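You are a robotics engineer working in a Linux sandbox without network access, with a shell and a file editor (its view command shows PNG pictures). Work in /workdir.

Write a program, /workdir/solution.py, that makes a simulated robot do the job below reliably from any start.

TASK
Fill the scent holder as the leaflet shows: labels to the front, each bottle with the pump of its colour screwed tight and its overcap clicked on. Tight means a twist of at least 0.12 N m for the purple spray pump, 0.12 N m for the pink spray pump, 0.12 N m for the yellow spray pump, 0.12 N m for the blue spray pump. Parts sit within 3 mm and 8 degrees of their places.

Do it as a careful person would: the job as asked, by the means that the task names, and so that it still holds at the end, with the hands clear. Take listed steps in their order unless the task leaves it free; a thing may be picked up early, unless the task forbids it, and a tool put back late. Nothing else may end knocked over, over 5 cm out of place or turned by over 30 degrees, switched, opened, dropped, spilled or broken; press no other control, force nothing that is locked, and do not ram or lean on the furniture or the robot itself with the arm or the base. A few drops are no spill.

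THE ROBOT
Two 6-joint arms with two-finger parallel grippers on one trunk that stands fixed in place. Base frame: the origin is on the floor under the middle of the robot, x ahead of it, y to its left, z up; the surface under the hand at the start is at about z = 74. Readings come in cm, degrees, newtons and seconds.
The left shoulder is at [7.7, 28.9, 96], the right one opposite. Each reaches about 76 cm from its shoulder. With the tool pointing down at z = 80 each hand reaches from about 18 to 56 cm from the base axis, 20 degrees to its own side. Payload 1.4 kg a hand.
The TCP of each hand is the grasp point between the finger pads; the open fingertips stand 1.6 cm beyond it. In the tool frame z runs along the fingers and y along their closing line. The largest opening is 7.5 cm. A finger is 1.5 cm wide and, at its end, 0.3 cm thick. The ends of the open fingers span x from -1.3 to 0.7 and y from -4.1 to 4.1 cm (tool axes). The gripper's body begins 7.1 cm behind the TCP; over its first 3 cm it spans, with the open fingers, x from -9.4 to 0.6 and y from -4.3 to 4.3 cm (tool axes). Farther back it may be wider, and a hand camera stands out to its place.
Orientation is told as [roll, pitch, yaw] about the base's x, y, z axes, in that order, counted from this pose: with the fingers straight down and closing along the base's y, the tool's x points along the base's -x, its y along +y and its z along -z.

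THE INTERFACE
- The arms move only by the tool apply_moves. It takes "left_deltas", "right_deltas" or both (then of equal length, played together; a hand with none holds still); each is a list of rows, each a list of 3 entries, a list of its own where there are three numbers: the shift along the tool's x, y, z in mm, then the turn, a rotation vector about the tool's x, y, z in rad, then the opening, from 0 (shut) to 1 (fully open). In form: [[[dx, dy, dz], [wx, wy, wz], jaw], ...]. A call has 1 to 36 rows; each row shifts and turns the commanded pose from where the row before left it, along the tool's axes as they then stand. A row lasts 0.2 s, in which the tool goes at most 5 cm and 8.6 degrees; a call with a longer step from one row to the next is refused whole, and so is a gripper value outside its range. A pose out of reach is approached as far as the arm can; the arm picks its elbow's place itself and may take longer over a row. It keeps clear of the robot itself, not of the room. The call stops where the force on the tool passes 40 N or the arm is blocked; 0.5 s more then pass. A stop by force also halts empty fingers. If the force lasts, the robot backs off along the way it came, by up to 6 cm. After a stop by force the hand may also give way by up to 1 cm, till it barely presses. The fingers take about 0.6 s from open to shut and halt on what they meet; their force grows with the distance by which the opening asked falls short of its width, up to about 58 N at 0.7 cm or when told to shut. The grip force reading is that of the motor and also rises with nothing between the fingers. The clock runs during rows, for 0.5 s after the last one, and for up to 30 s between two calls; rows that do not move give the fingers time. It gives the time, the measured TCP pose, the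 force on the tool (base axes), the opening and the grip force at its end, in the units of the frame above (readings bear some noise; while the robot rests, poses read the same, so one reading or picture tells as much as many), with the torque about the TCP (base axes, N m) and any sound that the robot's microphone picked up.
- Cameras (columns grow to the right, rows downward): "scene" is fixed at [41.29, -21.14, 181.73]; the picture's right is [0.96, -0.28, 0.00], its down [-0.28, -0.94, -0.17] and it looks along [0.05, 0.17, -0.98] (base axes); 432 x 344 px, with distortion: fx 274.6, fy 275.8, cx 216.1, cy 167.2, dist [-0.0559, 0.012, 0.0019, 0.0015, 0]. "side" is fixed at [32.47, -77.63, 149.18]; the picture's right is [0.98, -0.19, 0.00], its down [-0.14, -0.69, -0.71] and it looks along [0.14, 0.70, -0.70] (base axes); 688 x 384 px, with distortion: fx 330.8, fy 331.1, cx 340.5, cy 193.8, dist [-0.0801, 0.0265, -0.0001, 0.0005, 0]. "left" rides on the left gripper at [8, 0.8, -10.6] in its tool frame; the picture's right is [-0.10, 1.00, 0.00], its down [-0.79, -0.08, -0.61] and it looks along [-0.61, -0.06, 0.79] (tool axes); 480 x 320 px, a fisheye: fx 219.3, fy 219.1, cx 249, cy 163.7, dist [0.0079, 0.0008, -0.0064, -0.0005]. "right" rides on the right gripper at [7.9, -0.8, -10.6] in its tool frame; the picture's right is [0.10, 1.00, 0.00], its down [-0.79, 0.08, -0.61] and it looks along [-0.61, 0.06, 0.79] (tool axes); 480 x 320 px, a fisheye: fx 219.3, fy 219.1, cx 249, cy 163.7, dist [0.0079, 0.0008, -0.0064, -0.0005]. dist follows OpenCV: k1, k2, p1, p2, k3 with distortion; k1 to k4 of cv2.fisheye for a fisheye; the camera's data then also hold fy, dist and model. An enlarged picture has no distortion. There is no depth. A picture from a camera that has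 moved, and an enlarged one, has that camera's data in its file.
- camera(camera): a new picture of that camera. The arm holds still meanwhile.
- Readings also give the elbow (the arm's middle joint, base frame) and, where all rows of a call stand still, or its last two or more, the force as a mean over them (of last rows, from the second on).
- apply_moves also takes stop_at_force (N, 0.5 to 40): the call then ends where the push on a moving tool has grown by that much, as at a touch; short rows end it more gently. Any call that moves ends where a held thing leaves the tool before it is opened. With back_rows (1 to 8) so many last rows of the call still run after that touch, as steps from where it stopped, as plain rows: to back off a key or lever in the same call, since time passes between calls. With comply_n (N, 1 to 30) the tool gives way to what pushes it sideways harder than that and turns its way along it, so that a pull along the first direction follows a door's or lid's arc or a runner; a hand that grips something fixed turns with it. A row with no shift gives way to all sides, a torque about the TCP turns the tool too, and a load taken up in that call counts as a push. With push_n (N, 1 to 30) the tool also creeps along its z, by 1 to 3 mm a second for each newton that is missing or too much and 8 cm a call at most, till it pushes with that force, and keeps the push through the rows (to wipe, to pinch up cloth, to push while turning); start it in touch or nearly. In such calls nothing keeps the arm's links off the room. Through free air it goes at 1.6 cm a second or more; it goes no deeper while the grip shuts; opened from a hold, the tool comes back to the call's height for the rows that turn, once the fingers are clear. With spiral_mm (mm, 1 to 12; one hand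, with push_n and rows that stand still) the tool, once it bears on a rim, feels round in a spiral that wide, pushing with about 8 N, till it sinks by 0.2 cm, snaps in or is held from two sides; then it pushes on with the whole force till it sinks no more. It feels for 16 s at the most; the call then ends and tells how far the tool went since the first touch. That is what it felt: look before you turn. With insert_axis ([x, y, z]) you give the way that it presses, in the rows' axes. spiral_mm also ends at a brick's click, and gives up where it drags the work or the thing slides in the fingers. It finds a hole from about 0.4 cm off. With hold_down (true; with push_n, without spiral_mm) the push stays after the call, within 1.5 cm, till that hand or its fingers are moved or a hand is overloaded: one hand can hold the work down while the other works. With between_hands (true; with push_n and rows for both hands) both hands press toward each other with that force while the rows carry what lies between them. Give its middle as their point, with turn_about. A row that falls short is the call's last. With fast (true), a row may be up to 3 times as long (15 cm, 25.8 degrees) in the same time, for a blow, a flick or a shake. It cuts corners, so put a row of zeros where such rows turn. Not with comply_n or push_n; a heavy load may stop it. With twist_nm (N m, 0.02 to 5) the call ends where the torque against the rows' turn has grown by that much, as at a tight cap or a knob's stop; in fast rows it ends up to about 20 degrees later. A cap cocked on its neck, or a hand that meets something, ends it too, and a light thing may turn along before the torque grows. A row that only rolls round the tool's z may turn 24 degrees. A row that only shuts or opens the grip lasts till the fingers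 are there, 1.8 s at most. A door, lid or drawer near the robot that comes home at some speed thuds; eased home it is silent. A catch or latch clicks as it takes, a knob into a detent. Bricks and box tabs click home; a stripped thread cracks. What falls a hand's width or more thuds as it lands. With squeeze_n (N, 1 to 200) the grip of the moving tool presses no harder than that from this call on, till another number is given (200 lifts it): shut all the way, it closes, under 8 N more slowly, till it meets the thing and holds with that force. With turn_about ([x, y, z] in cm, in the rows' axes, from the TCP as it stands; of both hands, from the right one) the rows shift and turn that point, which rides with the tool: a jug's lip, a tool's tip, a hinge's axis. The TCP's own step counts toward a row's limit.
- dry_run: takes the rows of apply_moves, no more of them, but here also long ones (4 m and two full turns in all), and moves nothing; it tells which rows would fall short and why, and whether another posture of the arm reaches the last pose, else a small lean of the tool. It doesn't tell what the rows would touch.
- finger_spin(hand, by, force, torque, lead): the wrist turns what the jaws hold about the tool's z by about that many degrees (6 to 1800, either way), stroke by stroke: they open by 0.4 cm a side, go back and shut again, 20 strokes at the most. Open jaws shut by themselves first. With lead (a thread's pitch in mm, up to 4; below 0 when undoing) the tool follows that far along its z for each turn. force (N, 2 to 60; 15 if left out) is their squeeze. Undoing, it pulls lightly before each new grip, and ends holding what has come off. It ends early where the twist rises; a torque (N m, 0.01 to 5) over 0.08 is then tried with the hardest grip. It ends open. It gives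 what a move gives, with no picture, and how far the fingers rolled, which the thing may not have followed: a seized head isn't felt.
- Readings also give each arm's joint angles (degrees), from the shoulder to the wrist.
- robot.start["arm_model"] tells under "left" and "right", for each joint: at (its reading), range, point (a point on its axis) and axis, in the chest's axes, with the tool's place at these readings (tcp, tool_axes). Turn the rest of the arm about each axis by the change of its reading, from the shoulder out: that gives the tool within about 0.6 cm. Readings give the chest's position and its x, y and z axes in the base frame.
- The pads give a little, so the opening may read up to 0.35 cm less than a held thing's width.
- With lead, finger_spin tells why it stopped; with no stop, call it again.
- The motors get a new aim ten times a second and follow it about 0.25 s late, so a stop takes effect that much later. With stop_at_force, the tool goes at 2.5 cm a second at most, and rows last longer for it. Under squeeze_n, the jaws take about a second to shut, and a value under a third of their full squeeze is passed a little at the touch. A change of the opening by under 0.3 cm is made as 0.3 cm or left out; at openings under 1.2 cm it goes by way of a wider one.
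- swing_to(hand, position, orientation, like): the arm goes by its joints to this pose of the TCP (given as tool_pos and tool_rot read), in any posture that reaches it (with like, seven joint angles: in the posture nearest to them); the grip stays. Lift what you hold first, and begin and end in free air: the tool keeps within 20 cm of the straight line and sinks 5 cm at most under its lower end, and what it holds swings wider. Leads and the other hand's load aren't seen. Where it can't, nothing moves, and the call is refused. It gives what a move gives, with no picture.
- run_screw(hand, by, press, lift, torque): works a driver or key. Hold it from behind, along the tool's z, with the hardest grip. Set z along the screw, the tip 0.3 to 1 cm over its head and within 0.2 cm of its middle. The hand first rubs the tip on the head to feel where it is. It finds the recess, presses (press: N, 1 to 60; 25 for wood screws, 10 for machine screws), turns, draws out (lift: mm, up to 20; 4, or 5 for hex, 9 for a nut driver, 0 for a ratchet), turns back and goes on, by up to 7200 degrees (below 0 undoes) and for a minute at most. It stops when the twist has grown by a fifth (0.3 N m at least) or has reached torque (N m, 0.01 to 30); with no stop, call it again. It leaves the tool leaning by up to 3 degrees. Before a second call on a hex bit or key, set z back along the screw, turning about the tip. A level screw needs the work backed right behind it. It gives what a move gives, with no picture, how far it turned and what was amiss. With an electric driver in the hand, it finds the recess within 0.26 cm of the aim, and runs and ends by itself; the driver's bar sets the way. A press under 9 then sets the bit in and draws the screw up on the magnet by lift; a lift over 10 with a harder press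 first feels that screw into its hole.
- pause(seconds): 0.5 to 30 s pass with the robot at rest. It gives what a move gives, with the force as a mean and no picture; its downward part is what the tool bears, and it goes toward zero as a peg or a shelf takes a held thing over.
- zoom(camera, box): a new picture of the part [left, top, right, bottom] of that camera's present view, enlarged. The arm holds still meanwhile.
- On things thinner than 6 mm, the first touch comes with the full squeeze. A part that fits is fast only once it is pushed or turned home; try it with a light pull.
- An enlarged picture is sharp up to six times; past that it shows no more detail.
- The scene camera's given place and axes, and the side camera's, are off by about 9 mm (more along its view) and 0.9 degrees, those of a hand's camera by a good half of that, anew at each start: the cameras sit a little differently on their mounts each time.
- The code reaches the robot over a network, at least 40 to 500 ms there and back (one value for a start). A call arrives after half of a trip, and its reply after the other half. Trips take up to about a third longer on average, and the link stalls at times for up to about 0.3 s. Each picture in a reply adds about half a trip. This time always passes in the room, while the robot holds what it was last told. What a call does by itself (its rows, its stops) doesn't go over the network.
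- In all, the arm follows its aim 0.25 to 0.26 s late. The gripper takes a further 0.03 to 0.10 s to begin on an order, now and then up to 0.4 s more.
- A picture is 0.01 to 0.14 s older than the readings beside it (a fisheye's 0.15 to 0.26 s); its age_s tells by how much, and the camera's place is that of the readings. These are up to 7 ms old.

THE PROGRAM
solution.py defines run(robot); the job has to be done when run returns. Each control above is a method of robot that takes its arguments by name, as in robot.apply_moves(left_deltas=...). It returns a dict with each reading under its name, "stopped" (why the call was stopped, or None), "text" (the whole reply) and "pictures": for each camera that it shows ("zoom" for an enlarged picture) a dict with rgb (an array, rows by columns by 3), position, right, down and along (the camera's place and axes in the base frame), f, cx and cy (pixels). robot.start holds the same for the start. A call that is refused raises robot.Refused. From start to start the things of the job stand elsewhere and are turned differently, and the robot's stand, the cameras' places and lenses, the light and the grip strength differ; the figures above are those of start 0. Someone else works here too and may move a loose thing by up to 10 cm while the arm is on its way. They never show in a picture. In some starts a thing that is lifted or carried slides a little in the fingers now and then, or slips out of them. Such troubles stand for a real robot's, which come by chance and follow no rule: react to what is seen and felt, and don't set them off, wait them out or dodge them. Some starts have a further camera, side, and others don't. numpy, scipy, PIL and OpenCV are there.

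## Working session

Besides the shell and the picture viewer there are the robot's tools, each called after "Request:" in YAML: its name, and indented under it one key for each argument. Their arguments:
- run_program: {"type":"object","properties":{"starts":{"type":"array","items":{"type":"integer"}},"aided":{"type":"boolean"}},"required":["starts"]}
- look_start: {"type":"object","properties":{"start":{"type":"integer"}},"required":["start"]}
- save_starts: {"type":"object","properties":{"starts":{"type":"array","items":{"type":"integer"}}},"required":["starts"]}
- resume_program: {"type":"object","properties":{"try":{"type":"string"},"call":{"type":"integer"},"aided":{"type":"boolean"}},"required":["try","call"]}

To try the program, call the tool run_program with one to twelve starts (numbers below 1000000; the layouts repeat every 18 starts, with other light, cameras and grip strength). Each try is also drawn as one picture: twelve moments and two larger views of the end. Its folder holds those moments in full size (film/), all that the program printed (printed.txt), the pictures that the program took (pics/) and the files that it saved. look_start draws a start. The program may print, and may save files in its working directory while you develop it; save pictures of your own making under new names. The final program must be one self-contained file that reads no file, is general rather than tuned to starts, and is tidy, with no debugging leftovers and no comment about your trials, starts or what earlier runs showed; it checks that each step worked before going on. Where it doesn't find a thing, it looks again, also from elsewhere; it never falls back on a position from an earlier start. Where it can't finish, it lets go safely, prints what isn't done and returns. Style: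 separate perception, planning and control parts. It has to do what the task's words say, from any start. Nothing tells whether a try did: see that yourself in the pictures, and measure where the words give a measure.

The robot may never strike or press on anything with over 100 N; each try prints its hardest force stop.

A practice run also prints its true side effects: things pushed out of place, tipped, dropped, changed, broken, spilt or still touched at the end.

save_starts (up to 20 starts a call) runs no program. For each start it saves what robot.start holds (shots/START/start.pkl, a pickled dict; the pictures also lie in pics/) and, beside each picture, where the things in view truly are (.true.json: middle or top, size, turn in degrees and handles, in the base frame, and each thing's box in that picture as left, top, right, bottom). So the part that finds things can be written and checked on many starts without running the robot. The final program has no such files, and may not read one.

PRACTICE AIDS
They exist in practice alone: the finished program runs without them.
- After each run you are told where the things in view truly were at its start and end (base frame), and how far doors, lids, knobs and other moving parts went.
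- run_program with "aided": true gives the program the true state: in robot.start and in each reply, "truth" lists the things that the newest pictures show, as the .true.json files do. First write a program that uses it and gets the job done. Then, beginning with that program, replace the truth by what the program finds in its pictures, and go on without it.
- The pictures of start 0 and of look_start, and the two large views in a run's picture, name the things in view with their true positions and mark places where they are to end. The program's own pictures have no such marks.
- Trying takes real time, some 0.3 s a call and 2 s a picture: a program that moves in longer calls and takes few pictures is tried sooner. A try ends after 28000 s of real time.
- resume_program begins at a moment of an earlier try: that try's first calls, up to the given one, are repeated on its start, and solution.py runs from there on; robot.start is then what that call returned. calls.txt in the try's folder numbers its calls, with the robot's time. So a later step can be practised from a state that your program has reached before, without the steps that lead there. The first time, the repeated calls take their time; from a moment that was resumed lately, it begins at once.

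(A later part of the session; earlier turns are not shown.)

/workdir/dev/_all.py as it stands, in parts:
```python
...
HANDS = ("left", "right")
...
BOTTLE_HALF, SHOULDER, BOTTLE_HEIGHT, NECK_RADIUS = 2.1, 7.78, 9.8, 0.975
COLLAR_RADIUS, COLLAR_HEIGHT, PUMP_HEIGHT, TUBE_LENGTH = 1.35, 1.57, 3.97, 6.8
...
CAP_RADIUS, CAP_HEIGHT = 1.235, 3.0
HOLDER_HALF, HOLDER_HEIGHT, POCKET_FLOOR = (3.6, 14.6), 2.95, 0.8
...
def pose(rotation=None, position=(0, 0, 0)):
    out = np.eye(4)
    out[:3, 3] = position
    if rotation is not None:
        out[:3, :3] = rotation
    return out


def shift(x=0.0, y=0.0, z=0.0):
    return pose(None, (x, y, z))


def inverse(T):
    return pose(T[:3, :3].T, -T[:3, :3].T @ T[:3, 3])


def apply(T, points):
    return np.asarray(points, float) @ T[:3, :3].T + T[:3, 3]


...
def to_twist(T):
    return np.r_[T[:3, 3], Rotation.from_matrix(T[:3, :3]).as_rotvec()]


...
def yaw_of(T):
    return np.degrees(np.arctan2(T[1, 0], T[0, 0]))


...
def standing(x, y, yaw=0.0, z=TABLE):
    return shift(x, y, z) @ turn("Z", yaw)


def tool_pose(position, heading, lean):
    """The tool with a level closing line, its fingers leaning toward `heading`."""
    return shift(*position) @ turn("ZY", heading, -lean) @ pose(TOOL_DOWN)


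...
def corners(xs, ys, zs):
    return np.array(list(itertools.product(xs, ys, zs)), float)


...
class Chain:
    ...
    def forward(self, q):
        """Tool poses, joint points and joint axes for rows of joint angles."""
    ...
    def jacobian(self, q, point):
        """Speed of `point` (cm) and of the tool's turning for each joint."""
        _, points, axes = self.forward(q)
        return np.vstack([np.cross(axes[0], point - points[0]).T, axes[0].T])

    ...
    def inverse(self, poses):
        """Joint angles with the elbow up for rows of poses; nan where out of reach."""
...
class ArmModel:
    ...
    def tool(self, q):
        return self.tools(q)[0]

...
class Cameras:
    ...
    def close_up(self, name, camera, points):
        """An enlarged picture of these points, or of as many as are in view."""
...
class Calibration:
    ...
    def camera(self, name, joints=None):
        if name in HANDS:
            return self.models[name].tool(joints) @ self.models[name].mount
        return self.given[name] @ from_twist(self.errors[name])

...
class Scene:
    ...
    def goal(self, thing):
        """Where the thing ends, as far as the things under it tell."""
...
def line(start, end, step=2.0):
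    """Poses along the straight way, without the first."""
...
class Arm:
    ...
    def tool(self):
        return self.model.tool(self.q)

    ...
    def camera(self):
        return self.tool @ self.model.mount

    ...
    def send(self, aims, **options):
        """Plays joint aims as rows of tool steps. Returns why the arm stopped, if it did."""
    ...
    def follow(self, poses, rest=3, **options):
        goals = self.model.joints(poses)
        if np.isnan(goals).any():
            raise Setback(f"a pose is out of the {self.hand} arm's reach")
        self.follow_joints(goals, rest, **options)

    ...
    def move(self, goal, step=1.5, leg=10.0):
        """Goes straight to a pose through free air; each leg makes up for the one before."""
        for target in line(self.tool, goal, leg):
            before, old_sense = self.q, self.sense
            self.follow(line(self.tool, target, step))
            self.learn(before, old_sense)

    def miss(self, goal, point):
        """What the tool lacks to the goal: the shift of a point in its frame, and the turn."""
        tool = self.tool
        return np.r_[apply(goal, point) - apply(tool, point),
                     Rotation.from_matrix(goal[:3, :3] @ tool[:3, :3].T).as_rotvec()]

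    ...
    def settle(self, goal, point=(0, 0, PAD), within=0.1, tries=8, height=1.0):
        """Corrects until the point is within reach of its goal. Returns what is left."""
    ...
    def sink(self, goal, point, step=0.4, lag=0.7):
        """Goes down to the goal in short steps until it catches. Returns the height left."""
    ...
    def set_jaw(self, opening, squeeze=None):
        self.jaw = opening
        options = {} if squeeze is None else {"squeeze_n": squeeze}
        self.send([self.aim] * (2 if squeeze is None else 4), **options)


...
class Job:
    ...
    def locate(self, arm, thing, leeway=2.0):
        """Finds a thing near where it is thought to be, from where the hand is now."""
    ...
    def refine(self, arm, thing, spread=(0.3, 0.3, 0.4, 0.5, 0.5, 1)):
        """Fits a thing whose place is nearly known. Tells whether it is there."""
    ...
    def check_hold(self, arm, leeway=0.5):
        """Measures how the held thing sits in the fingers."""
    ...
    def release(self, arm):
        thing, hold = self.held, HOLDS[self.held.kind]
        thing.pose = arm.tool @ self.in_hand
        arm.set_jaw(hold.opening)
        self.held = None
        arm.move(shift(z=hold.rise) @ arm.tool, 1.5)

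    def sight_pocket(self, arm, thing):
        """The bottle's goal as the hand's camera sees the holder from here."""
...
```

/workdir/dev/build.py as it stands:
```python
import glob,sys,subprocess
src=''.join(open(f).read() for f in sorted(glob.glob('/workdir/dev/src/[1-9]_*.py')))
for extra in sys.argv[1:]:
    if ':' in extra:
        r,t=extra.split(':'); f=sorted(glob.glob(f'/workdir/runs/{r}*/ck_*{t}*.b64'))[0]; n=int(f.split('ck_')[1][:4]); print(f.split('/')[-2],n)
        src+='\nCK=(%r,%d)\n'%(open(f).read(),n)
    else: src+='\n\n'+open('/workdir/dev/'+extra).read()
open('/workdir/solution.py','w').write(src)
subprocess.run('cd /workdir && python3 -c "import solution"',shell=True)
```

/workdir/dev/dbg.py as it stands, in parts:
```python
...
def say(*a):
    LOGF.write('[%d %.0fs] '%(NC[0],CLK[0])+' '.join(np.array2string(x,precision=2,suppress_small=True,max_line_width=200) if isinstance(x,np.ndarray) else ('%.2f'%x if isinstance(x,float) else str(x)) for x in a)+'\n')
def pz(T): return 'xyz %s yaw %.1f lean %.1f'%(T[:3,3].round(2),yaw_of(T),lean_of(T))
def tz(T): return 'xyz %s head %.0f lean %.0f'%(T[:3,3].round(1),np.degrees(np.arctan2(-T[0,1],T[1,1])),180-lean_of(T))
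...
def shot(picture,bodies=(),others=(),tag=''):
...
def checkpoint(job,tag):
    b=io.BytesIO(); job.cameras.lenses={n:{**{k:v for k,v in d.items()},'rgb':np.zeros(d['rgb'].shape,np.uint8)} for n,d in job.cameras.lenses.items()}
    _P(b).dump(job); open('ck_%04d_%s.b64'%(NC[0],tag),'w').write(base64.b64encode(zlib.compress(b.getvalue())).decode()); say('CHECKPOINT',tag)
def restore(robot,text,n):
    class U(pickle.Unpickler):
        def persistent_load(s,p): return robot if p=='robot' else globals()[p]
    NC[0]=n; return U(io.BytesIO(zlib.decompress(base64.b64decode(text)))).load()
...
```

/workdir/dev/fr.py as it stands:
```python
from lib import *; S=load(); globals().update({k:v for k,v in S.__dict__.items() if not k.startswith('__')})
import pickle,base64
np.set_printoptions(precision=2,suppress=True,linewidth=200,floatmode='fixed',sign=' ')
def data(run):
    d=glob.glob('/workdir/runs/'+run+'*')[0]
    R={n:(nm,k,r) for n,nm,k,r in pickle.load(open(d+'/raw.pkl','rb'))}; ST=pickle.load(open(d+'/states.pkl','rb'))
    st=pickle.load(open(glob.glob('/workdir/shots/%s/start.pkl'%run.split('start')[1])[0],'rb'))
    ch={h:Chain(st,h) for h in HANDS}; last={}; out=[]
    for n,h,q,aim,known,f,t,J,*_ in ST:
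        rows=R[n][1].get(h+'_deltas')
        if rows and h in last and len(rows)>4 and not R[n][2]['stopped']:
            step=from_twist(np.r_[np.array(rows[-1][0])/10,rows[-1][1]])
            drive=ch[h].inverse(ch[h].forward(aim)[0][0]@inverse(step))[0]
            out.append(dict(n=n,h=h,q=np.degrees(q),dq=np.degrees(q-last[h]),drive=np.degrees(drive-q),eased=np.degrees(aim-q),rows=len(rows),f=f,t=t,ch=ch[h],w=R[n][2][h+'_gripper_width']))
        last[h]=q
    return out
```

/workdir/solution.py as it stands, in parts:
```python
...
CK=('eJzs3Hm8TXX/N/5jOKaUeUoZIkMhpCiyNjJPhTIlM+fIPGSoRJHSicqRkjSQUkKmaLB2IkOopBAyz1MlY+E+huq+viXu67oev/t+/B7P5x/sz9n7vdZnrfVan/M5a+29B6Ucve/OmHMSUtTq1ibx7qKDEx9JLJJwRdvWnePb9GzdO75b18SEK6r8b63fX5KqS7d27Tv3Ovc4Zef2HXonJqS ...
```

```bash
cd /workdir/dev; cat > x11.py <<'EOF'
def cornered(goal,side,tilt,inset,z):
    side=np.array(side,float); R=pose(Rotation.from_rotvec(np.radians(tilt)*np.r_[-side[1],side[0],0]).as_matrix())
    return goal@shift(*side*(2.22-inset),HOLDER_HEIGHT-POCKET_FLOOR+z)@R@shift(*-side*BOTTLE_HALF,-0.42)
@guarded
def run(robot):
    job=restore(robot,*CK); sc=job.scene; b=job.held; arm=job.arms['left']
    depth = HOLDER_HEIGHT - POCKET_FLOOR; goal=sc.goal(b)
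    arm.move(shift(z=depth + 2.0) @ goal @ inverse(job.in_hand),0.5)
    say(pz(goal),tz(arm.tool))
    for side,tilt,err in (((1,-1),9,(0,0)),((1,-1),9,(.2,.2)),((1,-1),9,(-.2,-.2)),((1,-1),9,(.2,-.2)),((1,-1),9,(-.2,.2)),((1,1),9,(0,0)),((1,1),9,(.2,.2)),((1,1),9,(-.2,-.2)),((1,1),9,(.2,-.2)),((1,1),9,(-.2,.2))):
        T=lambda *a: shift(*err)@cornered(goal,side,*a)@inverse(job.in_hand)
        arm.move(shift(z=depth + 1.2) @ goal @ inverse(job.in_hand),0.4)
        arm.move(T(tilt,0.4,1.3),0.7)
        job.check_hold(arm); goal = job.sight_pocket(arm, b); A=apply(job.in_hand,(side[0]*2.1,side[1]*2.1,0.42))
        def off(): m=to_twist(inverse(goal)@arm.tool@job.in_hand); a=apply(inverse(goal)@arm.tool,A); return np.r_[2.22-a[:2]*side,a[2]-depth,np.degrees(m[3:])]
        arm.settle(T(tilt,0.4,0.7),A,0.15); say('TRY',side,err,off(),arm.force)
        arm.move(T(tilt,0.35,-0.3),0.3); say('   down',off(),arm.force)
        arm.follow(line(arm.tool,T(tilt,-0.5,-0.35),0.3)); say('   push',off(),arm.force)
        arm.follow(np.vstack([line(T(tilt,-0.5,-0.35),T(2,-0.5,-0.6),0.5),line(T(2,-0.5,-0.6),T(0,-0.3,-1.2),0.3)])); say('   straight',off(),arm.force)
        job.check_hold(arm); say('   seen',off(),pz(job.in_hand))
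        if off()[2]<-.6: say('   IN',arm.sink(goal@inverse(job.in_hand),job.in_hand[:3,3]),off(),arm.force)
EOF
python3 build.py dbg.py x11.py 029_start7:over
```

```text
029_start7 170
```

Request:
resume_program:
  try: "029_start7"
  call: 170

```text
start 7: the program ran to its end; ended at 460 s after 89 calls; force stops 0; side effects: scent yellow is still touched; picture: runs/032_start7/film.png
truly, at the start (base frame, cm): purple scent bottle middle [62.0, 29.2, 78.9], turned -67.0 degrees; pink scent bottle middle [33.8, 14.1, 78.9], turned 148.0 degrees; yellow scent bottle middle [51.4, 29.1, 78.9], turned -20.0 degrees; blue scent bottle middle [51.7, 21.2, 78.9], turned 110.0 degrees; purple spray pump middle [52.8, -36.0, 80.0], turned -97.0 degrees; purple overcap middle [33.9, -17.8, 75.5], turned -65.0 degrees; pink spray pump middle [54.1, -24.9, 80.0], turned -97.0 degrees; pink overcap middle [38.9, -35.9, 75.5], turned -63.0 degrees; yellow spray pump middle [52.1, -41.6, 80.0], turned -97.0 degrees; yellow overcap middle [38.3, -23.9, 75.5], turned -83.0 degrees; blue spray pump middle [53.4, -30.5, 80.0], turned -97.0 degrees; blue overcap middle [43.4, -41.7, 75.5], turned -103.0 degrees; pump stand middle [53.1, -33.3, 77.7], turned -97.0 degrees
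truly, at the end (base frame, cm): purple scent bottle middle [48.1, 9.7, 79.7], turned -90.0 degrees; pink scent bottle middle [48.0, 2.6, 79.7], turned -90.0 degrees; yellow scent bottle middle [47.7, -4.8, 83.0], turned -90.0 degrees; blue scent bottle middle [51.7, 21.2, 78.9], turned 110.0 degrees; purple spray pump middle [52.8, -36.0, 80.0], turned -97.0 degrees; purple overcap middle [33.9, -17.8, 75.5], turned -65.0 degrees; pink spray pump middle [54.1, -24.9, 80.0], turned -97.0 degrees; pink overcap middle [38.9, -35.9, 75.5], turned -63.0 degrees; yellow spray pump middle [52.1, -41.6, 80.0], turned -97.0 degrees; yellow overcap middle [38.3, -23.9, 75.5], turned -83.0 degrees; blue spray pump middle [53.4, -30.5, 80.0], turned -97.0 degrees; blue overcap middle [43.4, -41.7, 75.5], turned -103.0 degrees; pump stand middle [53.1, -33.3, 77.7], turned -97.0 degrees; leaflet middle [79.2, -9.4, 87.3], turned -73.0 degrees
ution.py", line 1674, in run
    arm.move(T(tilt,0.4,1.3),0.7)
    ~~~~~~~~^^^^^^^^^^^^^^^^^^^^^
  File "solution.py", line 1266, in move
    self.follow(line(self.tool, target, step))
    ~~~~~~~~~~~^^^^^^^^^^^^^^^^^^^^^^^^^^^^^^^
  File "solution.py", line 1249, in follow
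    raise Setback(f"a pose is out of the {self.hand} arm's reach")
<run_path>.Setback: a pose is out of the left arm's reach
```

```bash
cd /workdir; cat runs/032_start7/log.txt | cut -c1-200
```

```text
[171 302s] xyz [48.62 -4.83 74.8 ] yaw -90.2 lean 0.0 xyz [48.2 -4.5 84.5] head -0 lean 29
[174 306s]     fit yellow 0.88 xyz [48.92 -4.5  78.1 ] yaw -89.6 lean 13.2
[175 306s]     fit wood 0.99 xyz [48.62 -1.19 74.05] yaw -0.0 lean 0.7
[183 320s]     settle [ 0.08 -0.05 -0.16] -> [-0.07  0.16 -0.2 ] 0.26 in 8
[183 320s] TRY (1, -1) (0, 0) [0.24 0.47 0.9  9.14 8.71 0.03] [-0.3  1.5 -1.8]
[184 322s]    down [-0.03  0.64  0.65  9.82  8.41  0.04] [-1.3 -0.4  0. ]
[185 325s]    push [ 0.14 -0.05 -0.2   9.68  9.63  0.8 ] [0.8 1.3 0. ]
[186 329s]    straight [ 0.05  0.1  -1.31  0.82  0.81  0.28] [-3.1  3.2 -1. ]
[187 329s]     fit yellow 0.76 xyz [48.67 -4.9  75.3 ] yaw -89.6 lean 1.1
[187 329s]    seen [ 0.05  0.1  -1.31  0.95  0.83  0.45] xyz [2.93 0.01 6.01] yaw -90.2 lean 151.6
[188 331s]    IN 0.07 [ 0.16  0.15 -1.68  0.2   0.37  0.1 ] [ 1.8 -2.1  0.1]
[191 338s]     fit yellow 0.91 xyz [49.24 -4.21 78.3 ] yaw -89.4 lean 12.3
[192 338s]     fit wood 0.99 xyz [48.63 -1.21 74.11] yaw -0.1 lean 0.7
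[200 351s]     settle [-0.04 -0.12 -0.31] -> [-0.05  0.1  -0.21] 0.23 in 8
[200 351s] TRY (1, -1) (0.2, 0.2) [ 0.5   0.65  0.91  9.26  8.84 -0.04] [ 1.7 -2.5 -1.4]
[201 354s]    down [0.48 0.73 0.06 9.29 8.74 0.1 ] [ 2.9 -1.8 -0.1]
[202 356s]    push [ 0.03  0.04 -0.66  9.5   9.53  0.57] [-4.8  6.3 -2. ]
[203 360s]    straight [ 0.07  0.15 -1.28  0.64  0.32  0.2 ] [ 1.5 -1.6 -0.6]
[204 360s]     fit yellow 0.76 xyz [48.69 -4.87 75.38] yaw -89.8 lean 0.6
[204 360s]    seen [ 0.07  0.15 -1.28  0.76  0.33  0.33] xyz [2.92 0.01 6.01] yaw -90.2 lean 151.7
[206 364s]    IN -0.10 [ 0.11  0.15 -1.84  0.11  0.05 -0.1 ] [ 0.  -0.7  1.5]
[209 370s]     fit yellow 0.91 xyz [48.45 -4.81 78.18] yaw -89.6 lean 12.3
[210 370s]     fit wood 0.99 xyz [48.59 -1.22 74.05] yaw -0.0 lean 0.7
[214 377s]     settle [ 0.31  0.03 -0.27] -> [-0.01  0.14 -0.05] 0.15 in 4
[214 377s] TRY (1, -1) (-0.2, -0.2) [0.06 0.21 0.75 9.2  9.03 0.  ] [0.3 1.  0.1]
[215 379s]    down [ 0.16  0.17 -0.49  9.08  8.96  0.12] [ 0.9 -1.2  0. ]
[216 382s]    push [-0.02  0.03 -0.28 10.08  9.76  0.98] [-0.1  4.3 -1.9]
[217 386s]    straight [-0.09  0.03 -1.48  1.21  1.09  0.07] [-2.6  5.  -2.3]
[218 386s]     fit yellow 0.75 xyz [48.55 -5.03 75.2 ] yaw -89.9 lean 1.5
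[218 386s]    seen [-0.09  0.03 -1.48  1.37  1.1   0.14] xyz [2.92 0.01 6.  ] yaw -90.3 lean 151.7
[220 389s]    IN -0.05 [ 0.11  0.2  -1.82  0.55  0.27  0.07] [ 0.3 -1.8  3.4]
[223 396s]     fit yellow 0.90 xyz [49.56 -5.05 78.79] yaw -89.5 lean 12.1
[224 396s]     fit wood 1.00 xyz [48.59 -1.18 74.06] yaw -0.1 lean 0.7
[232 409s]     settle [-0.4   0.34 -0.87] -> [-0.48  0.59 -0.72] 1.05 in 8
[232 409s] TRY (1, -1) (0.2, -0.2) [-0.39  1.07  1.43  9.97  8.02 -0.01] [ 6.1 -7.3 -0.7]
[233 412s]    down [ 0.03  0.62 -0.21  9.2   8.53  0.63] [-1.8  3.3 -0.6]
[234 414s]    push [-0.03  0.09 -0.48  9.12  9.72  0.58] [-3.7  8.7 -1.5]
[235 418s]    straight [-0.12  0.02 -0.96  0.02  0.52  0.07] [ 0.2 -0.1  1.4]
[236 418s]     fit yellow 0.78 xyz [48.51 -5.05 75.64] yaw -89.8 lean 1.1
[236 418s]    seen [-0.12  0.02 -0.96 -0.    0.58  0.2 ] xyz [2.91 0.01 6.01] yaw -90.3 lean 151.7
[239 423s]    IN -0.04 [-0.06  0.05 -1.75 -0.21  0.01  0.  ] [-2.7  2.4 -0.4]
[242 430s]     fit yellow 0.90 xyz [48.52 -4.55 78.83] yaw -90.0 lean 11.8
[243 430s]     fit wood 0.99 xyz [48.61 -1.18 74.08] yaw -0.0 lean 0.7
[251 443s]     settle [ 0.26  0.23 -0.91] -> [ 0.08 -0.1   0.06] 0.15 in 8
[251 443s] TRY (1, -1) (-0.2, 0.2) [0.7  0.12 0.63 8.9  8.93 0.29] [ 3.8 -4.5 -2.3]
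[252 446s]    down [ 0.51  0.09 -0.34  8.96  8.92  0.03] [ 0.6 -0.9  0.5]
[253 448s]    push [ 0.14  0.03 -0.31  9.96  9.33  1.03] [-4.8  8.2 -2.5]
[254 452s]    straight [-0.05  0.09 -1.03  1.19 -0.02  0.59] [-2.3  3.9 -0.6]
[255 452s]     fit yellow 0.78 xyz [48.64 -4.94 75.61] yaw -89.3 lean 0.5
[255 452s]    seen [-0.05  0.09 -1.03  1.18 -0.    0.7 ] xyz [2.91 0.01 6.01] yaw -90.2 lean 151.7
[258 457s]    IN -0.08 [ 0.02  0.2  -1.82  0.41 -0.13  0.28] [-6.1  6.1  0.2]
[259 460s] Traceback (most recent call last):
  File "solution.py", line 1656, in run
    try: main(Spy(robot))
         ~~~~^^^^^^^^^^^^
  File "solution.py", line 1674, in run
    arm.move(T(tilt,0.4,1.3),0.7)
    ~~~~~~~~^^^^^^^^^^^^^^^^^^^^^
  File "solution.py", line 1266, in move
    self.follow(line(self.tool, target, step))
    ~~~~~~~~~~~^^^^^^^^^^^^^^^^^^^^^^^^^^^^^^^
  File "solution.py", line 1249, in follow
    raise Setback(f"a pose is out of the {self.hand} arm's reach")
<run_path>.Setback: a pose is out of the left arm's reach

[259 460s] END real 524 s
```

```bash
cd /workdir/dev; python3 - <<'EOF'
from fr import *
D=data('032_start7')
for d in D:
    if 172<=d['n']<=184 or 219<=d['n']<=234 or 240<=d['n']<=251: print(d['n'],'q',d['q'].round(0),'dq',d['dq'],'drive',d['drive'],d['rows'])
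print(np.degrees(D[0]['ch'].limits))
EOF
```

```text
172 q [  42.00   54.00   58.00   47.00  109.00   39.00] dq [ 0.20 -0.12  0.67 -1.32 -0.00  0.10] drive [ 0.50 -2.82  2.44 -2.38  1.28  0.74] 5
173 q [  47.00   54.00   61.00   44.00  122.00   39.00] dq [ 5.05 -0.46  2.95 -2.97 13.28 -0.40] drive [ 0.60 -1.49  1.50 -1.84  1.86 -0.69] 13
176 q [  47.00   57.00   57.00   47.00  122.00   39.00] dq [-0.12  2.99 -4.00  2.80  0.01 -0.00] drive [-0.13  0.23  0.17 -0.33 -0.49 -0.23] 5
177 q [  47.00   57.00   57.00   47.00  122.00   39.00] dq [-0.13 -0.08 -0.01  0.38 -0.69  0.10] drive [-0.22 -1.84 -0.74  0.44 -0.50  0.95] 5
178 q [  47.00   57.00   56.00   48.00  122.00   39.00] dq [-0.06 -0.02 -0.99  1.12 -0.01  0.40] drive [-0.25 -2.12 -0.73  0.18  0.21  0.80] 5
179 q [  47.00   57.00   55.00   48.00  122.00   39.00] dq [ 0.03  0.08 -1.02  0.48 -0.01  0.00] drive [-0.06 -1.58 -0.29 -0.06  0.22  0.31] 5
180 q [  47.00   57.00   55.00   48.00  122.00   39.00] dq [-0.05 -0.01 -0.01 -0.01 -0.09 -0.00] drive [-0.29 -1.57  0.12 -0.50  0.30  0.31] 5
181 q [  47.00   57.00   55.00   48.00  122.00   39.00] dq [-0.01 -0.05  0.02  0.00 -0.00  0.00] drive [-0.06 -1.44  0.10 -0.50  0.30  0.31] 5
182 q [  47.00   57.00   55.00   48.00  122.00   39.00] dq [-0.00 -0.00 -0.01 -0.01 -0.00  0.00] drive [-0.06 -1.43  0.11 -0.50  0.30  0.31] 5
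183 q [  47.00   57.00   55.00   48.00  122.00   39.00] dq [ 0.00  0.03 -0.08  0.01 -0.00 -0.00] drive [-0.07 -1.46  0.20 -0.51  0.31  0.31] 5
184 q [  47.00   57.00   55.00   47.00  122.00   39.00] dq [ 0.19  0.01  0.77 -1.48  0.32 -0.01] drive [ 0.30  0.44  1.95 -1.99  1.64  0.31] 9
219 q [  42.00   58.00   57.00   45.00  109.00   39.00] dq [-0.66 -0.00  0.44 -0.55 -1.21 -0.40] drive [-0.35  0.60  1.96 -1.74 -1.30 -1.20] 5
220 q [  42.00   58.00   57.00   45.00  108.00   39.00] dq [-0.15  0.19 -0.03 -0.13 -0.19  0.00] drive [-0.24  0.68  2.41 -2.27 -1.19 -0.64] 5
221 q [  42.00   57.00   53.00   52.00  108.00   39.00] dq [-0.00 -1.13 -4.14  6.63 -0.40 -0.10] drive [-0.25 -3.38 -0.56  0.15 -0.84 -0.52] 13
222 q [  47.00   57.00   51.00   50.00  121.00   39.00] dq [ 4.73  0.74 -1.54 -1.51 13.10  0.00] drive [ 0.49  0.28 -0.00 -1.61  1.73 -0.52] 12
225 q [  47.00   58.00   53.00   50.00  122.00   39.00] dq [ 0.26  0.24  1.80 -0.12  0.40  0.00] drive [ 0.42  0.48  2.00 -1.74  1.66  0.04] 5
226 q [  47.00   58.00   52.00   50.00  122.00   39.00] dq [ 0.02 -0.01 -0.69 -0.28 -0.00 -0.00] drive [ 0.18 -0.61  0.31 -1.98  0.89  0.04] 5
227 q [  47.00   58.00   52.00   50.00  122.00   39.00] dq [-0.01  0.75 -0.03 -0.01  0.01 -0.00] drive [ 0.19 -0.11  0.95 -1.45  0.88  0.04] 5
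228 q [  47.00   58.00   52.00   50.00  122.00   39.00] dq [-0.01 -0.14 -0.17 -0.09 -0.01  0.00] drive [ 0.20 -4.19  1.12 -1.35  0.89  0.04] 5
229 q [  47.00   58.00   52.00   50.00  122.00   39.00] dq [-0.01 -0.54 -0.02  0.00  0.01 -0.00] drive [ 0.21 -3.93  1.13 -1.36  0.88  0.04] 5
230 q [  47.00   58.00   52.00   50.00  122.00   39.00] dq [ 0.02 -0.07  0.11 -0.01 -0.01  0.00] drive [ 0.19 -2.64  2.26 -1.34  0.89  0.04] 5
231 q [  47.00   58.00   53.00   50.00  122.00   39.00] dq [ 0.00  0.01  1.00 -0.11 -0.00 -0.10] drive [ 0.18 -2.65  1.61 -1.23  0.89  0.14] 5
232 q [  47.00   58.00   51.00   50.00  122.00   39.00] dq [ 0.01 -0.03 -1.89 -0.07  0.00  0.10] drive [ 0.17 -2.61  0.96 -1.16  0.89  0.04] 5
233 q [  47.00   58.00   54.00   48.00  122.00   40.00] dq [ 0.01  0.32  2.90 -1.91  0.09  0.90] drive [ 0.16  0.37  1.80 -1.72  0.79  0.64] 11
234 q [  48.00   59.00   53.00   49.00  123.00   41.00] dq [ 0.80  0.82 -1.02  1.47  1.00  0.60] drive [ 0.95  0.24  0.57 -0.02  0.21  0.79] 8
240 q [  42.00   56.00   53.00   52.00  108.00   39.00] dq [-0.29 -2.48 -2.86  5.62  0.09 -0.09] drive [-0.16 -3.48 -0.30  0.10  0.78 -0.60] 13
241 q [  47.00   55.00   55.00   49.00  121.00   39.00] dq [ 5.39 -0.91  2.71 -2.68 13.01 -0.10] drive [ 0.35 -2.95  1.72 -1.99  1.44 -0.62] 12
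244 q [  47.00   56.00   57.00   48.00  121.00   39.00] dq [-0.14  1.26  1.13 -1.59  0.61  0.10] drive [-0.12  0.56  1.00 -1.40  1.52  0.67] 5
245 q [  47.00   56.00   55.00   48.00  121.00   39.00] dq [-0.00 -0.12 -2.00  0.01  0.00 -0.00] drive [ 0.04 -3.37  0.68 -0.79  0.75  0.33] 5
246 q [  47.00   56.00   55.00   50.00  121.00   39.00] dq [ 0.04 -0.05  0.74  1.86 -0.01  0.21] drive [-0.00 -3.53  2.21 -0.54  0.75  0.58] 5
247 q [  47.00   56.00   56.00   49.00  122.00   39.00] dq [-0.04 -0.00  0.63 -0.37  0.11  0.09] drive [ 0.03 -2.35  1.81 -2.07  1.53  0.10] 5
248 q [  47.00   56.00   56.00   49.00  122.00   39.00] dq [ 0.02 -0.06  0.03 -0.79 -0.01  0.00] drive [ 0.04 -3.68  1.32 -2.25  0.77  0.10] 5
249 q [  47.00   56.00   56.00   48.00  121.00   39.00] dq [ 0.02 -0.52  0.08 -0.61 -0.00  0.00] drive [ 0.03 -3.32  1.24 -1.85  0.77  0.09] 5
250 q [  47.00   56.00   57.00   48.00  122.00   39.00] dq [-0.05  0.06  0.61  0.08  0.01  0.00] drive [ 0.08 -2.21  1.71 -1.47  0.75  0.09] 5
251 q [  47.00   56.00   57.00   48.00  122.00   39.00] dq [ 0.02 -0.06  0.09 -0.08  0.00  0.10] drive [ 0.06 -2.15  1.16 -1.39  0.75  1.02] 5
[[-148.00  -88.00    2.00  -88.00    2.00 -118.00]
 [ 173.00  118.00  175.00   88.00  178.00  118.00]]
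```

```bash
cd /workdir/dev; cat > x12.py <<'EOF'
@guarded
def run(robot):
    job=restore(robot,*CK); sc=job.scene; p=job.held; arm=job.arms['right']; b=sc.bottles[p.colour]
    def sight():
        job.check_hold(arm); job.locate(arm,b,0.6)
        mouth=apply(b.pose,(0,0,BOTTLE_HEIGHT))
        return standing(mouth[0],mouth[1],yaw_of(p.pose),mouth[2])
    tool=lambda M,z: shift(z=z)@M@inverse(job.in_hand)
    M=sight()
    for err in ((.2,0),(-.2,0),(0,.2),(0,-.2),(.35,0),(-.35,0),(0,.35),(0,-.35),(.5,0),(-.5,0),(0,.5),(0,-.5),(0,0)):
        arm.move(tool(M,1.8),0.4); M=sight(); foot=job.in_hand[:3,3]; E=shift(*err)@M
        arm.settle(tool(E,1.5),foot,0.12,4,height=0.4); say('TRY',err,-arm.miss(tool(M,0),foot)[:3])
        h=arm.sink(tool(E,-1.3),foot,0.35,0.6); say('  sunk',-arm.miss(tool(M,0),foot)[:3],arm.force)
EOF
python3 build.py dbg.py x12.py 024_start1:collar
```

```text
024_start1 332
```

Request:
resume_program:
  try: "024_start1"
  call: 332

```text
start 1: the program ran to its end; ended at 705 s after 41 calls; force stops 0; side effects: scent purple pump is still touched; picture: runs/033_start1/film.png
truly, at the start (base frame, cm): purple scent bottle middle [66.8, 29.3, 78.9], turned -93.0 degrees; pink scent bottle middle [40.2, 13.3, 78.9], turned -84.0 degrees; yellow scent bottle middle [40.2, 26.4, 78.9], turned -107.0 degrees; blue scent bottle middle [47.2, 16.7, 78.9], turned -72.0 degrees; purple spray pump middle [57.4, -42.5, 80.0], turned -71.0 degrees; purple overcap middle [39.3, -38.2, 75.5], turned -68.0 degrees; pink spray pump middle [53.8, -31.9, 80.0], turned -71.0 degrees; pink overcap middle [34.2, -41.7, 75.5], turned -66.0 degrees; yellow spray pump middle [59.2, -47.8, 80.0], turned -71.0 degrees; yellow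 overcap middle [43.5, -31.0, 75.5], turned 150.0 degrees; blue spray pump middle [55.6, -37.2, 80.0], turned -71.0 degrees; blue overcap middle [41.7, -44.2, 75.5], turned -90.0 degrees; pump stand middle [56.5, -39.8, 77.7], turned -71.0 degrees
truly, at the end (base frame, cm): purple scent bottle middle [47.7, 4.6, 81.6], turned -90.0 degrees; pink scent bottle middle [48.1, -2.3, 79.7], turned -90.0 degrees; yellow scent bottle middle [48.1, -9.6, 79.7], turned -90.0 degrees; blue scent bottle middle [47.9, -16.7, 79.7], turned -89.0 degrees; purple spray pump middle [47.7, 4.6, 84.4], turned 24.0 degrees; purple overcap middle [39.3, -38.2, 75.5], turned -68.0 degrees; pink spray pump middle [53.8, -31.9, 80.0], turned -71.0 degrees; pink overcap middle [34.2, -41.7, 75.5], turned -66.0 degrees; yellow spray pump middle [59.2, -47.8, 80.0], turned -71.0 degrees; yellow overcap middle [43.5, -31.0, 75.5], turned 150.0 degrees; blue spray pump middle [55.6, -37.2, 80.0], turned -71.0 degrees; blue overcap middle [41.7, -44.2, 75.5], turned -90.0 degrees; leaflet middle [80.4, -14.6, 87.3], turned -94.0 degrees
ool(M,1.8),0.4); M=sight(); foot=job.in_hand[:3,3]; E=shift(*err)@M
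                                 ~~~~~^^
  File "solution.py", line 1666, in sight
    job.check_hold(arm); job.locate(arm,b,0.6)
                         ~~~~~~~~~~^^^^^^^^^^^
  File "solution.py", line 1453, in locate
    raise Setback(f"the {thing} is not where it was")
<run_path>.Setback: the purple bottle is not where it was
```

```bash
cd /workdir; cat runs/033_start1/log.txt | cut -c1-200 | head -40
```

```text
[333 0s]     fit purple 0.98 xyz [48.66  4.96 84.77] yaw -159.7 lean 0.2
[334 0s]     search purple 0.71 xyz [48.63  4.93 74.66] yaw -89.7 lean 0.4
[336 647s]     fit purple 0.98 xyz [48.7   4.83 86.28] yaw -159.4 lean 0.3
[337 647s]     search purple 0.73 xyz [48.71  4.88 74.68] yaw -89.8 lean 0.3
[340 653s]     settle [ 0.23  0.02 -0.31] -> [-0.07 -0.08 -0.07] 0.11 in 3
[340 653s] TRY (0.2, 0) [0.27 0.08 1.57]
[347 665s]   sunk [ 0.27  0.13 -0.1 ] [3.  2.5 4.8]
[349 668s]     fit purple 0.98 xyz [48.6   4.81 85.83] yaw -159.3 lean 0.4
[350 668s]     search purple 0.72 xyz [48.55  5.04 74.68] yaw -89.6 lean 0.3
[351 670s]     settle [-0.24  0.2   0.12] -> [-0.02  0.07  0.18] 0.10 in 1
[351 670s] TRY (-0.2, 0) [-0.18 -0.07  1.32]
[356 679s]   sunk [-0.12  0.15 -0.09] [-2.6 -2.1  1.7]
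[358 681s]     fit purple 0.98 xyz [48.58  5.01 86.57] yaw -159.3 lean 0.4
[359 681s]     search purple 0.73 xyz [48.67  4.9  74.69] yaw -89.7 lean 0.4
[363 689s]     settle [ 0.13  0.08 -0.6 ] -> [ 0.02 -0.05 -0.1 ] 0.07 in 4
[363 689s] TRY (0, 0.2) [-0.02  0.25  1.6 ]
[370 701s]   sunk [-0.03  0.2  -0.79] [-2.5 -1.6  1.9]
[372 704s]     fit purple 0.96 xyz [48.58  4.93 85.69] yaw -159.2 lean 0.7
[373 704s]     search purple 0.31 xyz [49.11  5.4  74.72] yaw -90.7 lean 0.2
[373 704s] Traceback (most recent call last):
  File "solution.py", line 1656, in run
    try: main(Spy(robot))
         ~~~~^^^^^^^^^^^^
  File "solution.py", line 1672, in run
    arm.move(tool(M,1.8),0.4); M=sight(); foot=job.in_hand[:3,3]; E=shift(*err)@M
                                 ~~~~~^^
  File "solution.py", line 1666, in sight
    job.check_hold(arm); job.locate(arm,b,0.6)
                         ~~~~~~~~~~^^^^^^^^^^^
  File "solution.py", line 1453, in locate
    raise Setback(f"the {thing} is not where it was")
<run_path>.Setback: the purple bottle is not where it was

[373 704s] END real 688 s
```

```bash
cd /workdir/dev; cat > x13.py <<'EOF'
def snap(job,arm,T,tag,box=((-2.5,2.5),(-2.5,2.5),(-2,5)),names=('side',)):
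    for name in (arm.hand,*names):
        if name in job.cameras.lenses:
            shot(job.cameras.close_up(name,arm.camera if name in HANDS else job.calibration.camera(name),apply(T,corners(*box))),tag=tag)
@guarded
def run(robot):
    job=restore(robot,*CK); sc=job.scene; c=job.held; arm=job.arms['right']; b=sc.bottles[c.colour]; p=sc.pumps[c.colour]
    def sight():
        job.check_hold(arm); job.locate(arm,b,0.6); p.pose=sc.goal(p); job.refine(arm,p)
        x,y,z=apply(p.pose,(0,0,COLLAR_HEIGHT)); return standing(x,y,yaw_of(c.pose),z)
    tool=lambda M,z: shift(z=z)@M@inverse(job.in_hand)
    M=sight()
    for err in ((.15,0),(-.15,0),(0,.15),(0,-.15),(.3,0),(-.3,0),(0,.3),(0,-.3),(0,0)):
        arm.move(tool(M,3.2),0.4); M=sight(); foot=job.in_hand[:3,3]; E=shift(*err)@M
        arm.settle(tool(E,2.9),foot,0.1,4,height=0.4); say('TRY',err,-arm.miss(tool(M,0),foot)[:3])
        h=arm.sink(tool(E,-.3),foot,0.35,0.6); say('  sunk',-arm.miss(tool(M,0),foot)[:3],arm.force)
    top=shift(z=CAP_HEIGHT+0.17)@M
    job.release(arm); job.refine(arm,c); say('REL',pz(inverse(p.pose)@c.pose)); checkpoint(job,'rest')
    arm.set_jaw(0,10); say(arm.width)
    heading=np.degrees(np.arctan2(-arm.tool[0,1],arm.tool[1,1])); lean=20; tip=np.array([0,0,1.6])
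    T=tool_pose(apply(c.pose,(0,0,CAP_HEIGHT)),heading,lean)@shift(*-tip)
    arm.move(shift(z=1.5)@T); arm.settle(shift(z=0.7)@T,tip,0.12); snap(job,arm,M,'above')
    say('sink',arm.sink(shift(z=-1)@T,tip,0.35,0.5)-1,arm.miss(T,tip)[:3],arm.force); snap(job,arm,M,'touch')
    KP=np.array([80,80,80,10,10,10.]); q0=arm.q
    for F in (4,8,12,16,20,24,28):
        J=arm.chain.jacobian(q0,apply(arm.chain.forward(q0)[0][0],tip)); slack=-J[2]/100*F/KP
        arm.send([q0+arm.bias+slack]*4)
        say(F,arm.miss(T,tip)*[1,1,1,57,57,57],arm.force,arm.reading.get('heard'),np.degrees(arm.aim-arm.q))
    snap(job,arm,M,'pressed')
    arm.send([q0+arm.bias+slack*k for k in (.7,.4,.2,0,0)]); say(arm.miss(T,tip)[:3],arm.force)
    arm.move(shift(z=3)@T); arm.set_jaw(6); job.refine(arm,c); say('REL',pz(inverse(p.pose)@c.pose))
EOF
python3 build.py dbg.py x13.py 028_start1:over
```

```text
028_start1 543
```

Request:
resume_program:
  try: "028_start1"
  call: 543

```text
start 1: the program ran to its end; ended at 1269 s after 139 calls; force stops 0; side effects: none; picture: runs/034_start1/film.png
truly, at the start (base frame, cm): purple scent bottle middle [66.8, 29.3, 78.9], turned -93.0 degrees; pink scent bottle middle [40.2, 13.3, 78.9], turned -84.0 degrees; yellow scent bottle middle [40.2, 26.4, 78.9], turned -107.0 degrees; blue scent bottle middle [47.2, 16.7, 78.9], turned -72.0 degrees; purple spray pump middle [57.4, -42.5, 80.0], turned -71.0 degrees; purple overcap middle [39.3, -38.2, 75.5], turned -68.0 degrees; pink spray pump middle [53.8, -31.9, 80.0], turned -71.0 degrees; pink overcap middle [34.2, -41.7, 75.5], turned -66.0 degrees; yellow spray pump middle [59.2, -47.8, 80.0], turned -71.0 degrees; yellow overcap middle [43.5, -31.0, 75.5],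 turned 150.0 degrees; blue spray pump middle [55.6, -37.2, 80.0], turned -71.0 degrees; blue overcap middle [41.7, -44.2, 75.5], turned -90.0 degrees; pump stand middle [56.5, -39.8, 77.7], turned -71.0 degrees
truly, at the end (base frame, cm): purple scent bottle middle [48.0, 4.8, 79.7], turned -91.0 degrees; pink scent bottle middle [48.1, -2.3, 79.7], turned -90.0 degrees; yellow scent bottle middle [48.1, -9.6, 79.7], turned -90.0 degrees; blue scent bottle middle [47.9, -16.7, 79.7], turned -89.0 degrees; purple spray pump middle [48.0, 4.8, 81.9], turned 23.0 degrees; purple overcap middle [48.0, 4.8, 86.5], turned 92.0 degrees; pink spray pump middle [53.8, -31.9, 80.0], turned -71.0 degrees; pink overcap middle [34.2, -41.7, 75.5], turned -66.0 degrees; yellow spray pump middle [59.2, -47.8, 80.0], turned -71.0 degrees; yellow overcap middle [43.5, -31.0, 75.5], turned 150.0 degrees; blue spray pump middle [55.6, -37.2, 80.0], turned -71.0 degrees; blue overcap middle [41.7, -44.2, 75.5], turned -90.0 degrees; leaflet middle [80.4, -14.6, 87.3], turned -94.0 degrees
)@T); arm.settle(shift(z=0.7)@T,tip,0.12); snap(job,arm,M,'above')
    ~~~~~~~~^^^^^^^^^^^^^^^^
  File "solution.py", line 1266, in move
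    self.follow(line(self.tool, target, step))
    ~~~~~~~~~~~^^^^^^^^^^^^^^^^^^^^^^^^^^^^^^^
  File "solution.py", line 1249, in follow
    raise Setback(f"a pose is out of the {self.hand} arm's reach")
<run_path>.Setback: a pose is out of the right arm's reach
```

```bash
cd /workdir; grep -v "fit \|search " runs/034_start1/log.txt | cut -c1-200 | head -50; grep "fit \|search " runs/034_start1/log.txt | tail -12
```

```text
[553 1067s]     settle [ 0.25 -0.32 -0.02] -> [-0.01  0.07  0.05] 0.07 in 3
[553 1067s] TRY (0.15, 0) [ 0.16 -0.07  2.85]
[560 1079s]   sunk [0.49 0.25 0.83] [-1.1 -0.6  2.8]
[565 1086s]     settle [-1.23 -0.43 -1.38] -> [-0.05 -0.01 -0.08] 0.09 in 1
[565 1086s] TRY (-0.15, 0) [-0.1   0.01  2.98]
[572 1098s]   sunk [0.42 0.41 0.87] [1.8 1.4 3.6]
[580 1109s]     settle [ 0.17  0.24 -0.19] -> [ 0.02 -0.05 -0.47] 0.20 in 4
[580 1109s] TRY (0, 0.15) [-0.02  0.2   3.37]
[589 1124s]   sunk [0.12 0.3  0.85] [-1.3 -1.5  2.2]
[597 1135s]     settle [ 0.12 -0.12 -0.4 ] -> [0.04 0.08 0.04] 0.09 in 4
[597 1135s] TRY (0, -0.15) [-0.04 -0.23  2.86]
[605 1149s]   sunk [0.36 0.17 0.88] [-2.3 -2.5  2.3]
[613 1160s]     settle [ 0.27  0.07 -0.43] -> [ 0.13 -0.04  0.07] 0.14 in 4
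[613 1160s] TRY (0.3, 0) [0.17 0.04 2.83]
[621 1174s]   sunk [0.74 0.22 0.9 ] [2.7 2.2 4.2]
[626 1180s]     settle [-0.25  0.24 -0.25] -> [-0.04  0.03  0.13] 0.07 in 1
[626 1180s] TRY (-0.3, 0) [-0.26 -0.03  2.77]
[633 1192s]   sunk [-0.06  0.11  0.85] [0.9 0.2 2.5]
[641 1203s]     settle [ 0.07  0.19 -0.37] -> [ 0.01 -0.03 -0.14] 0.07 in 4
[641 1203s] TRY (0, 0.3) [-0.01  0.33  3.04]
[649 1217s]   sunk [0.14 0.41 0.83] [-2.3 -1.5  2.4]
[657 1228s]     settle [ 0.12 -0.41 -0.58] -> [-0.03  0.07 -0.2 ] 0.12 in 4
[657 1228s] TRY (0, -0.3) [ 0.03 -0.37  3.1 ]
[665 1242s]   sunk [ 0.19 -0.09  0.87] [0.  0.2 1.8]
[671 1249s]     settle [-0.09  0.25 -0.1 ] -> [-0.07 -0.03 -0.09] 0.09 in 2
[671 1249s] TRY (0, 0) [0.07 0.03 2.99]
[678 1261s]   sunk [0.47 0.4  0.16] [-1.1 -2.3  4.9]
[678 1261s] release right
[681 1265s] REL xyz [ 0.12 -0.02  1.66] yaw -132.4 lean 1.8
[681 1265s] CHECKPOINT rest
[682 1269s] 0.00
[682 1269s] Traceback (most recent call last):
  File "solution.py", line 1656, in run
    try: main(Spy(robot))
         ~~~~^^^^^^^^^^^^
  File "solution.py", line 1683, in run
    arm.move(shift(z=1.5)@T); arm.settle(shift(z=0.7)@T,tip,0.12); snap(job,arm,M,'above')
    ~~~~~~~~^^^^^^^^^^^^^^^^
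  File "solution.py", line 1266, in move
    self.follow(line(self.tool, target, step))
    ~~~~~~~~~~~^^^^^^^^^^^^^^^^^^^^^^^^^^^^^^^
  File "solution.py", line 1249, in follow
    raise Setback(f"a pose is out of the {self.hand} arm's reach")
<run_path>.Setback: a pose is out of the right arm's reach

[682 1269s] END real 1287 s
[624 1177s]     search purple 0.70 xyz [48.6   5.19 74.63] yaw -89.0 lean 0.2
[625 1177s]     fit purple 0.92 xyz [48.71  5.28 83.08] yaw -89.0 lean 0.2
[635 1195s]     fit purple 0.79 xyz [48.67  5.27 87.86] yaw 138.4 lean 0.2
[636 1195s]     search purple 0.74 xyz [48.68  5.08 74.64] yaw -89.1 lean 0.3
[637 1195s]     fit purple 0.87 xyz [48.8   5.19 83.07] yaw -89.1 lean 0.3
[651 1220s]     fit purple 0.80 xyz [48.67  5.17 88.08] yaw 138.6 lean 1.0
[652 1220s]     search purple 0.72 xyz [48.72  5.   74.63] yaw -89.1 lean 0.3
[653 1220s]     fit purple 0.93 xyz [48.85  5.1  83.06] yaw -89.1 lean 0.3
[667 1244s]     fit purple 0.79 xyz [48.78  5.   87.58] yaw 138.5 lean 0.3
[668 1244s]     search purple 0.73 xyz [48.64  5.16 74.62] yaw -89.1 lean 0.2
[669 1244s]     fit purple 0.90 xyz [48.75  5.27 83.06] yaw -89.1 lean 0.3
[681 1265s]     fit purple 0.93 xyz [48.73  5.15 84.73] yaw 138.6 lean 1.6
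```

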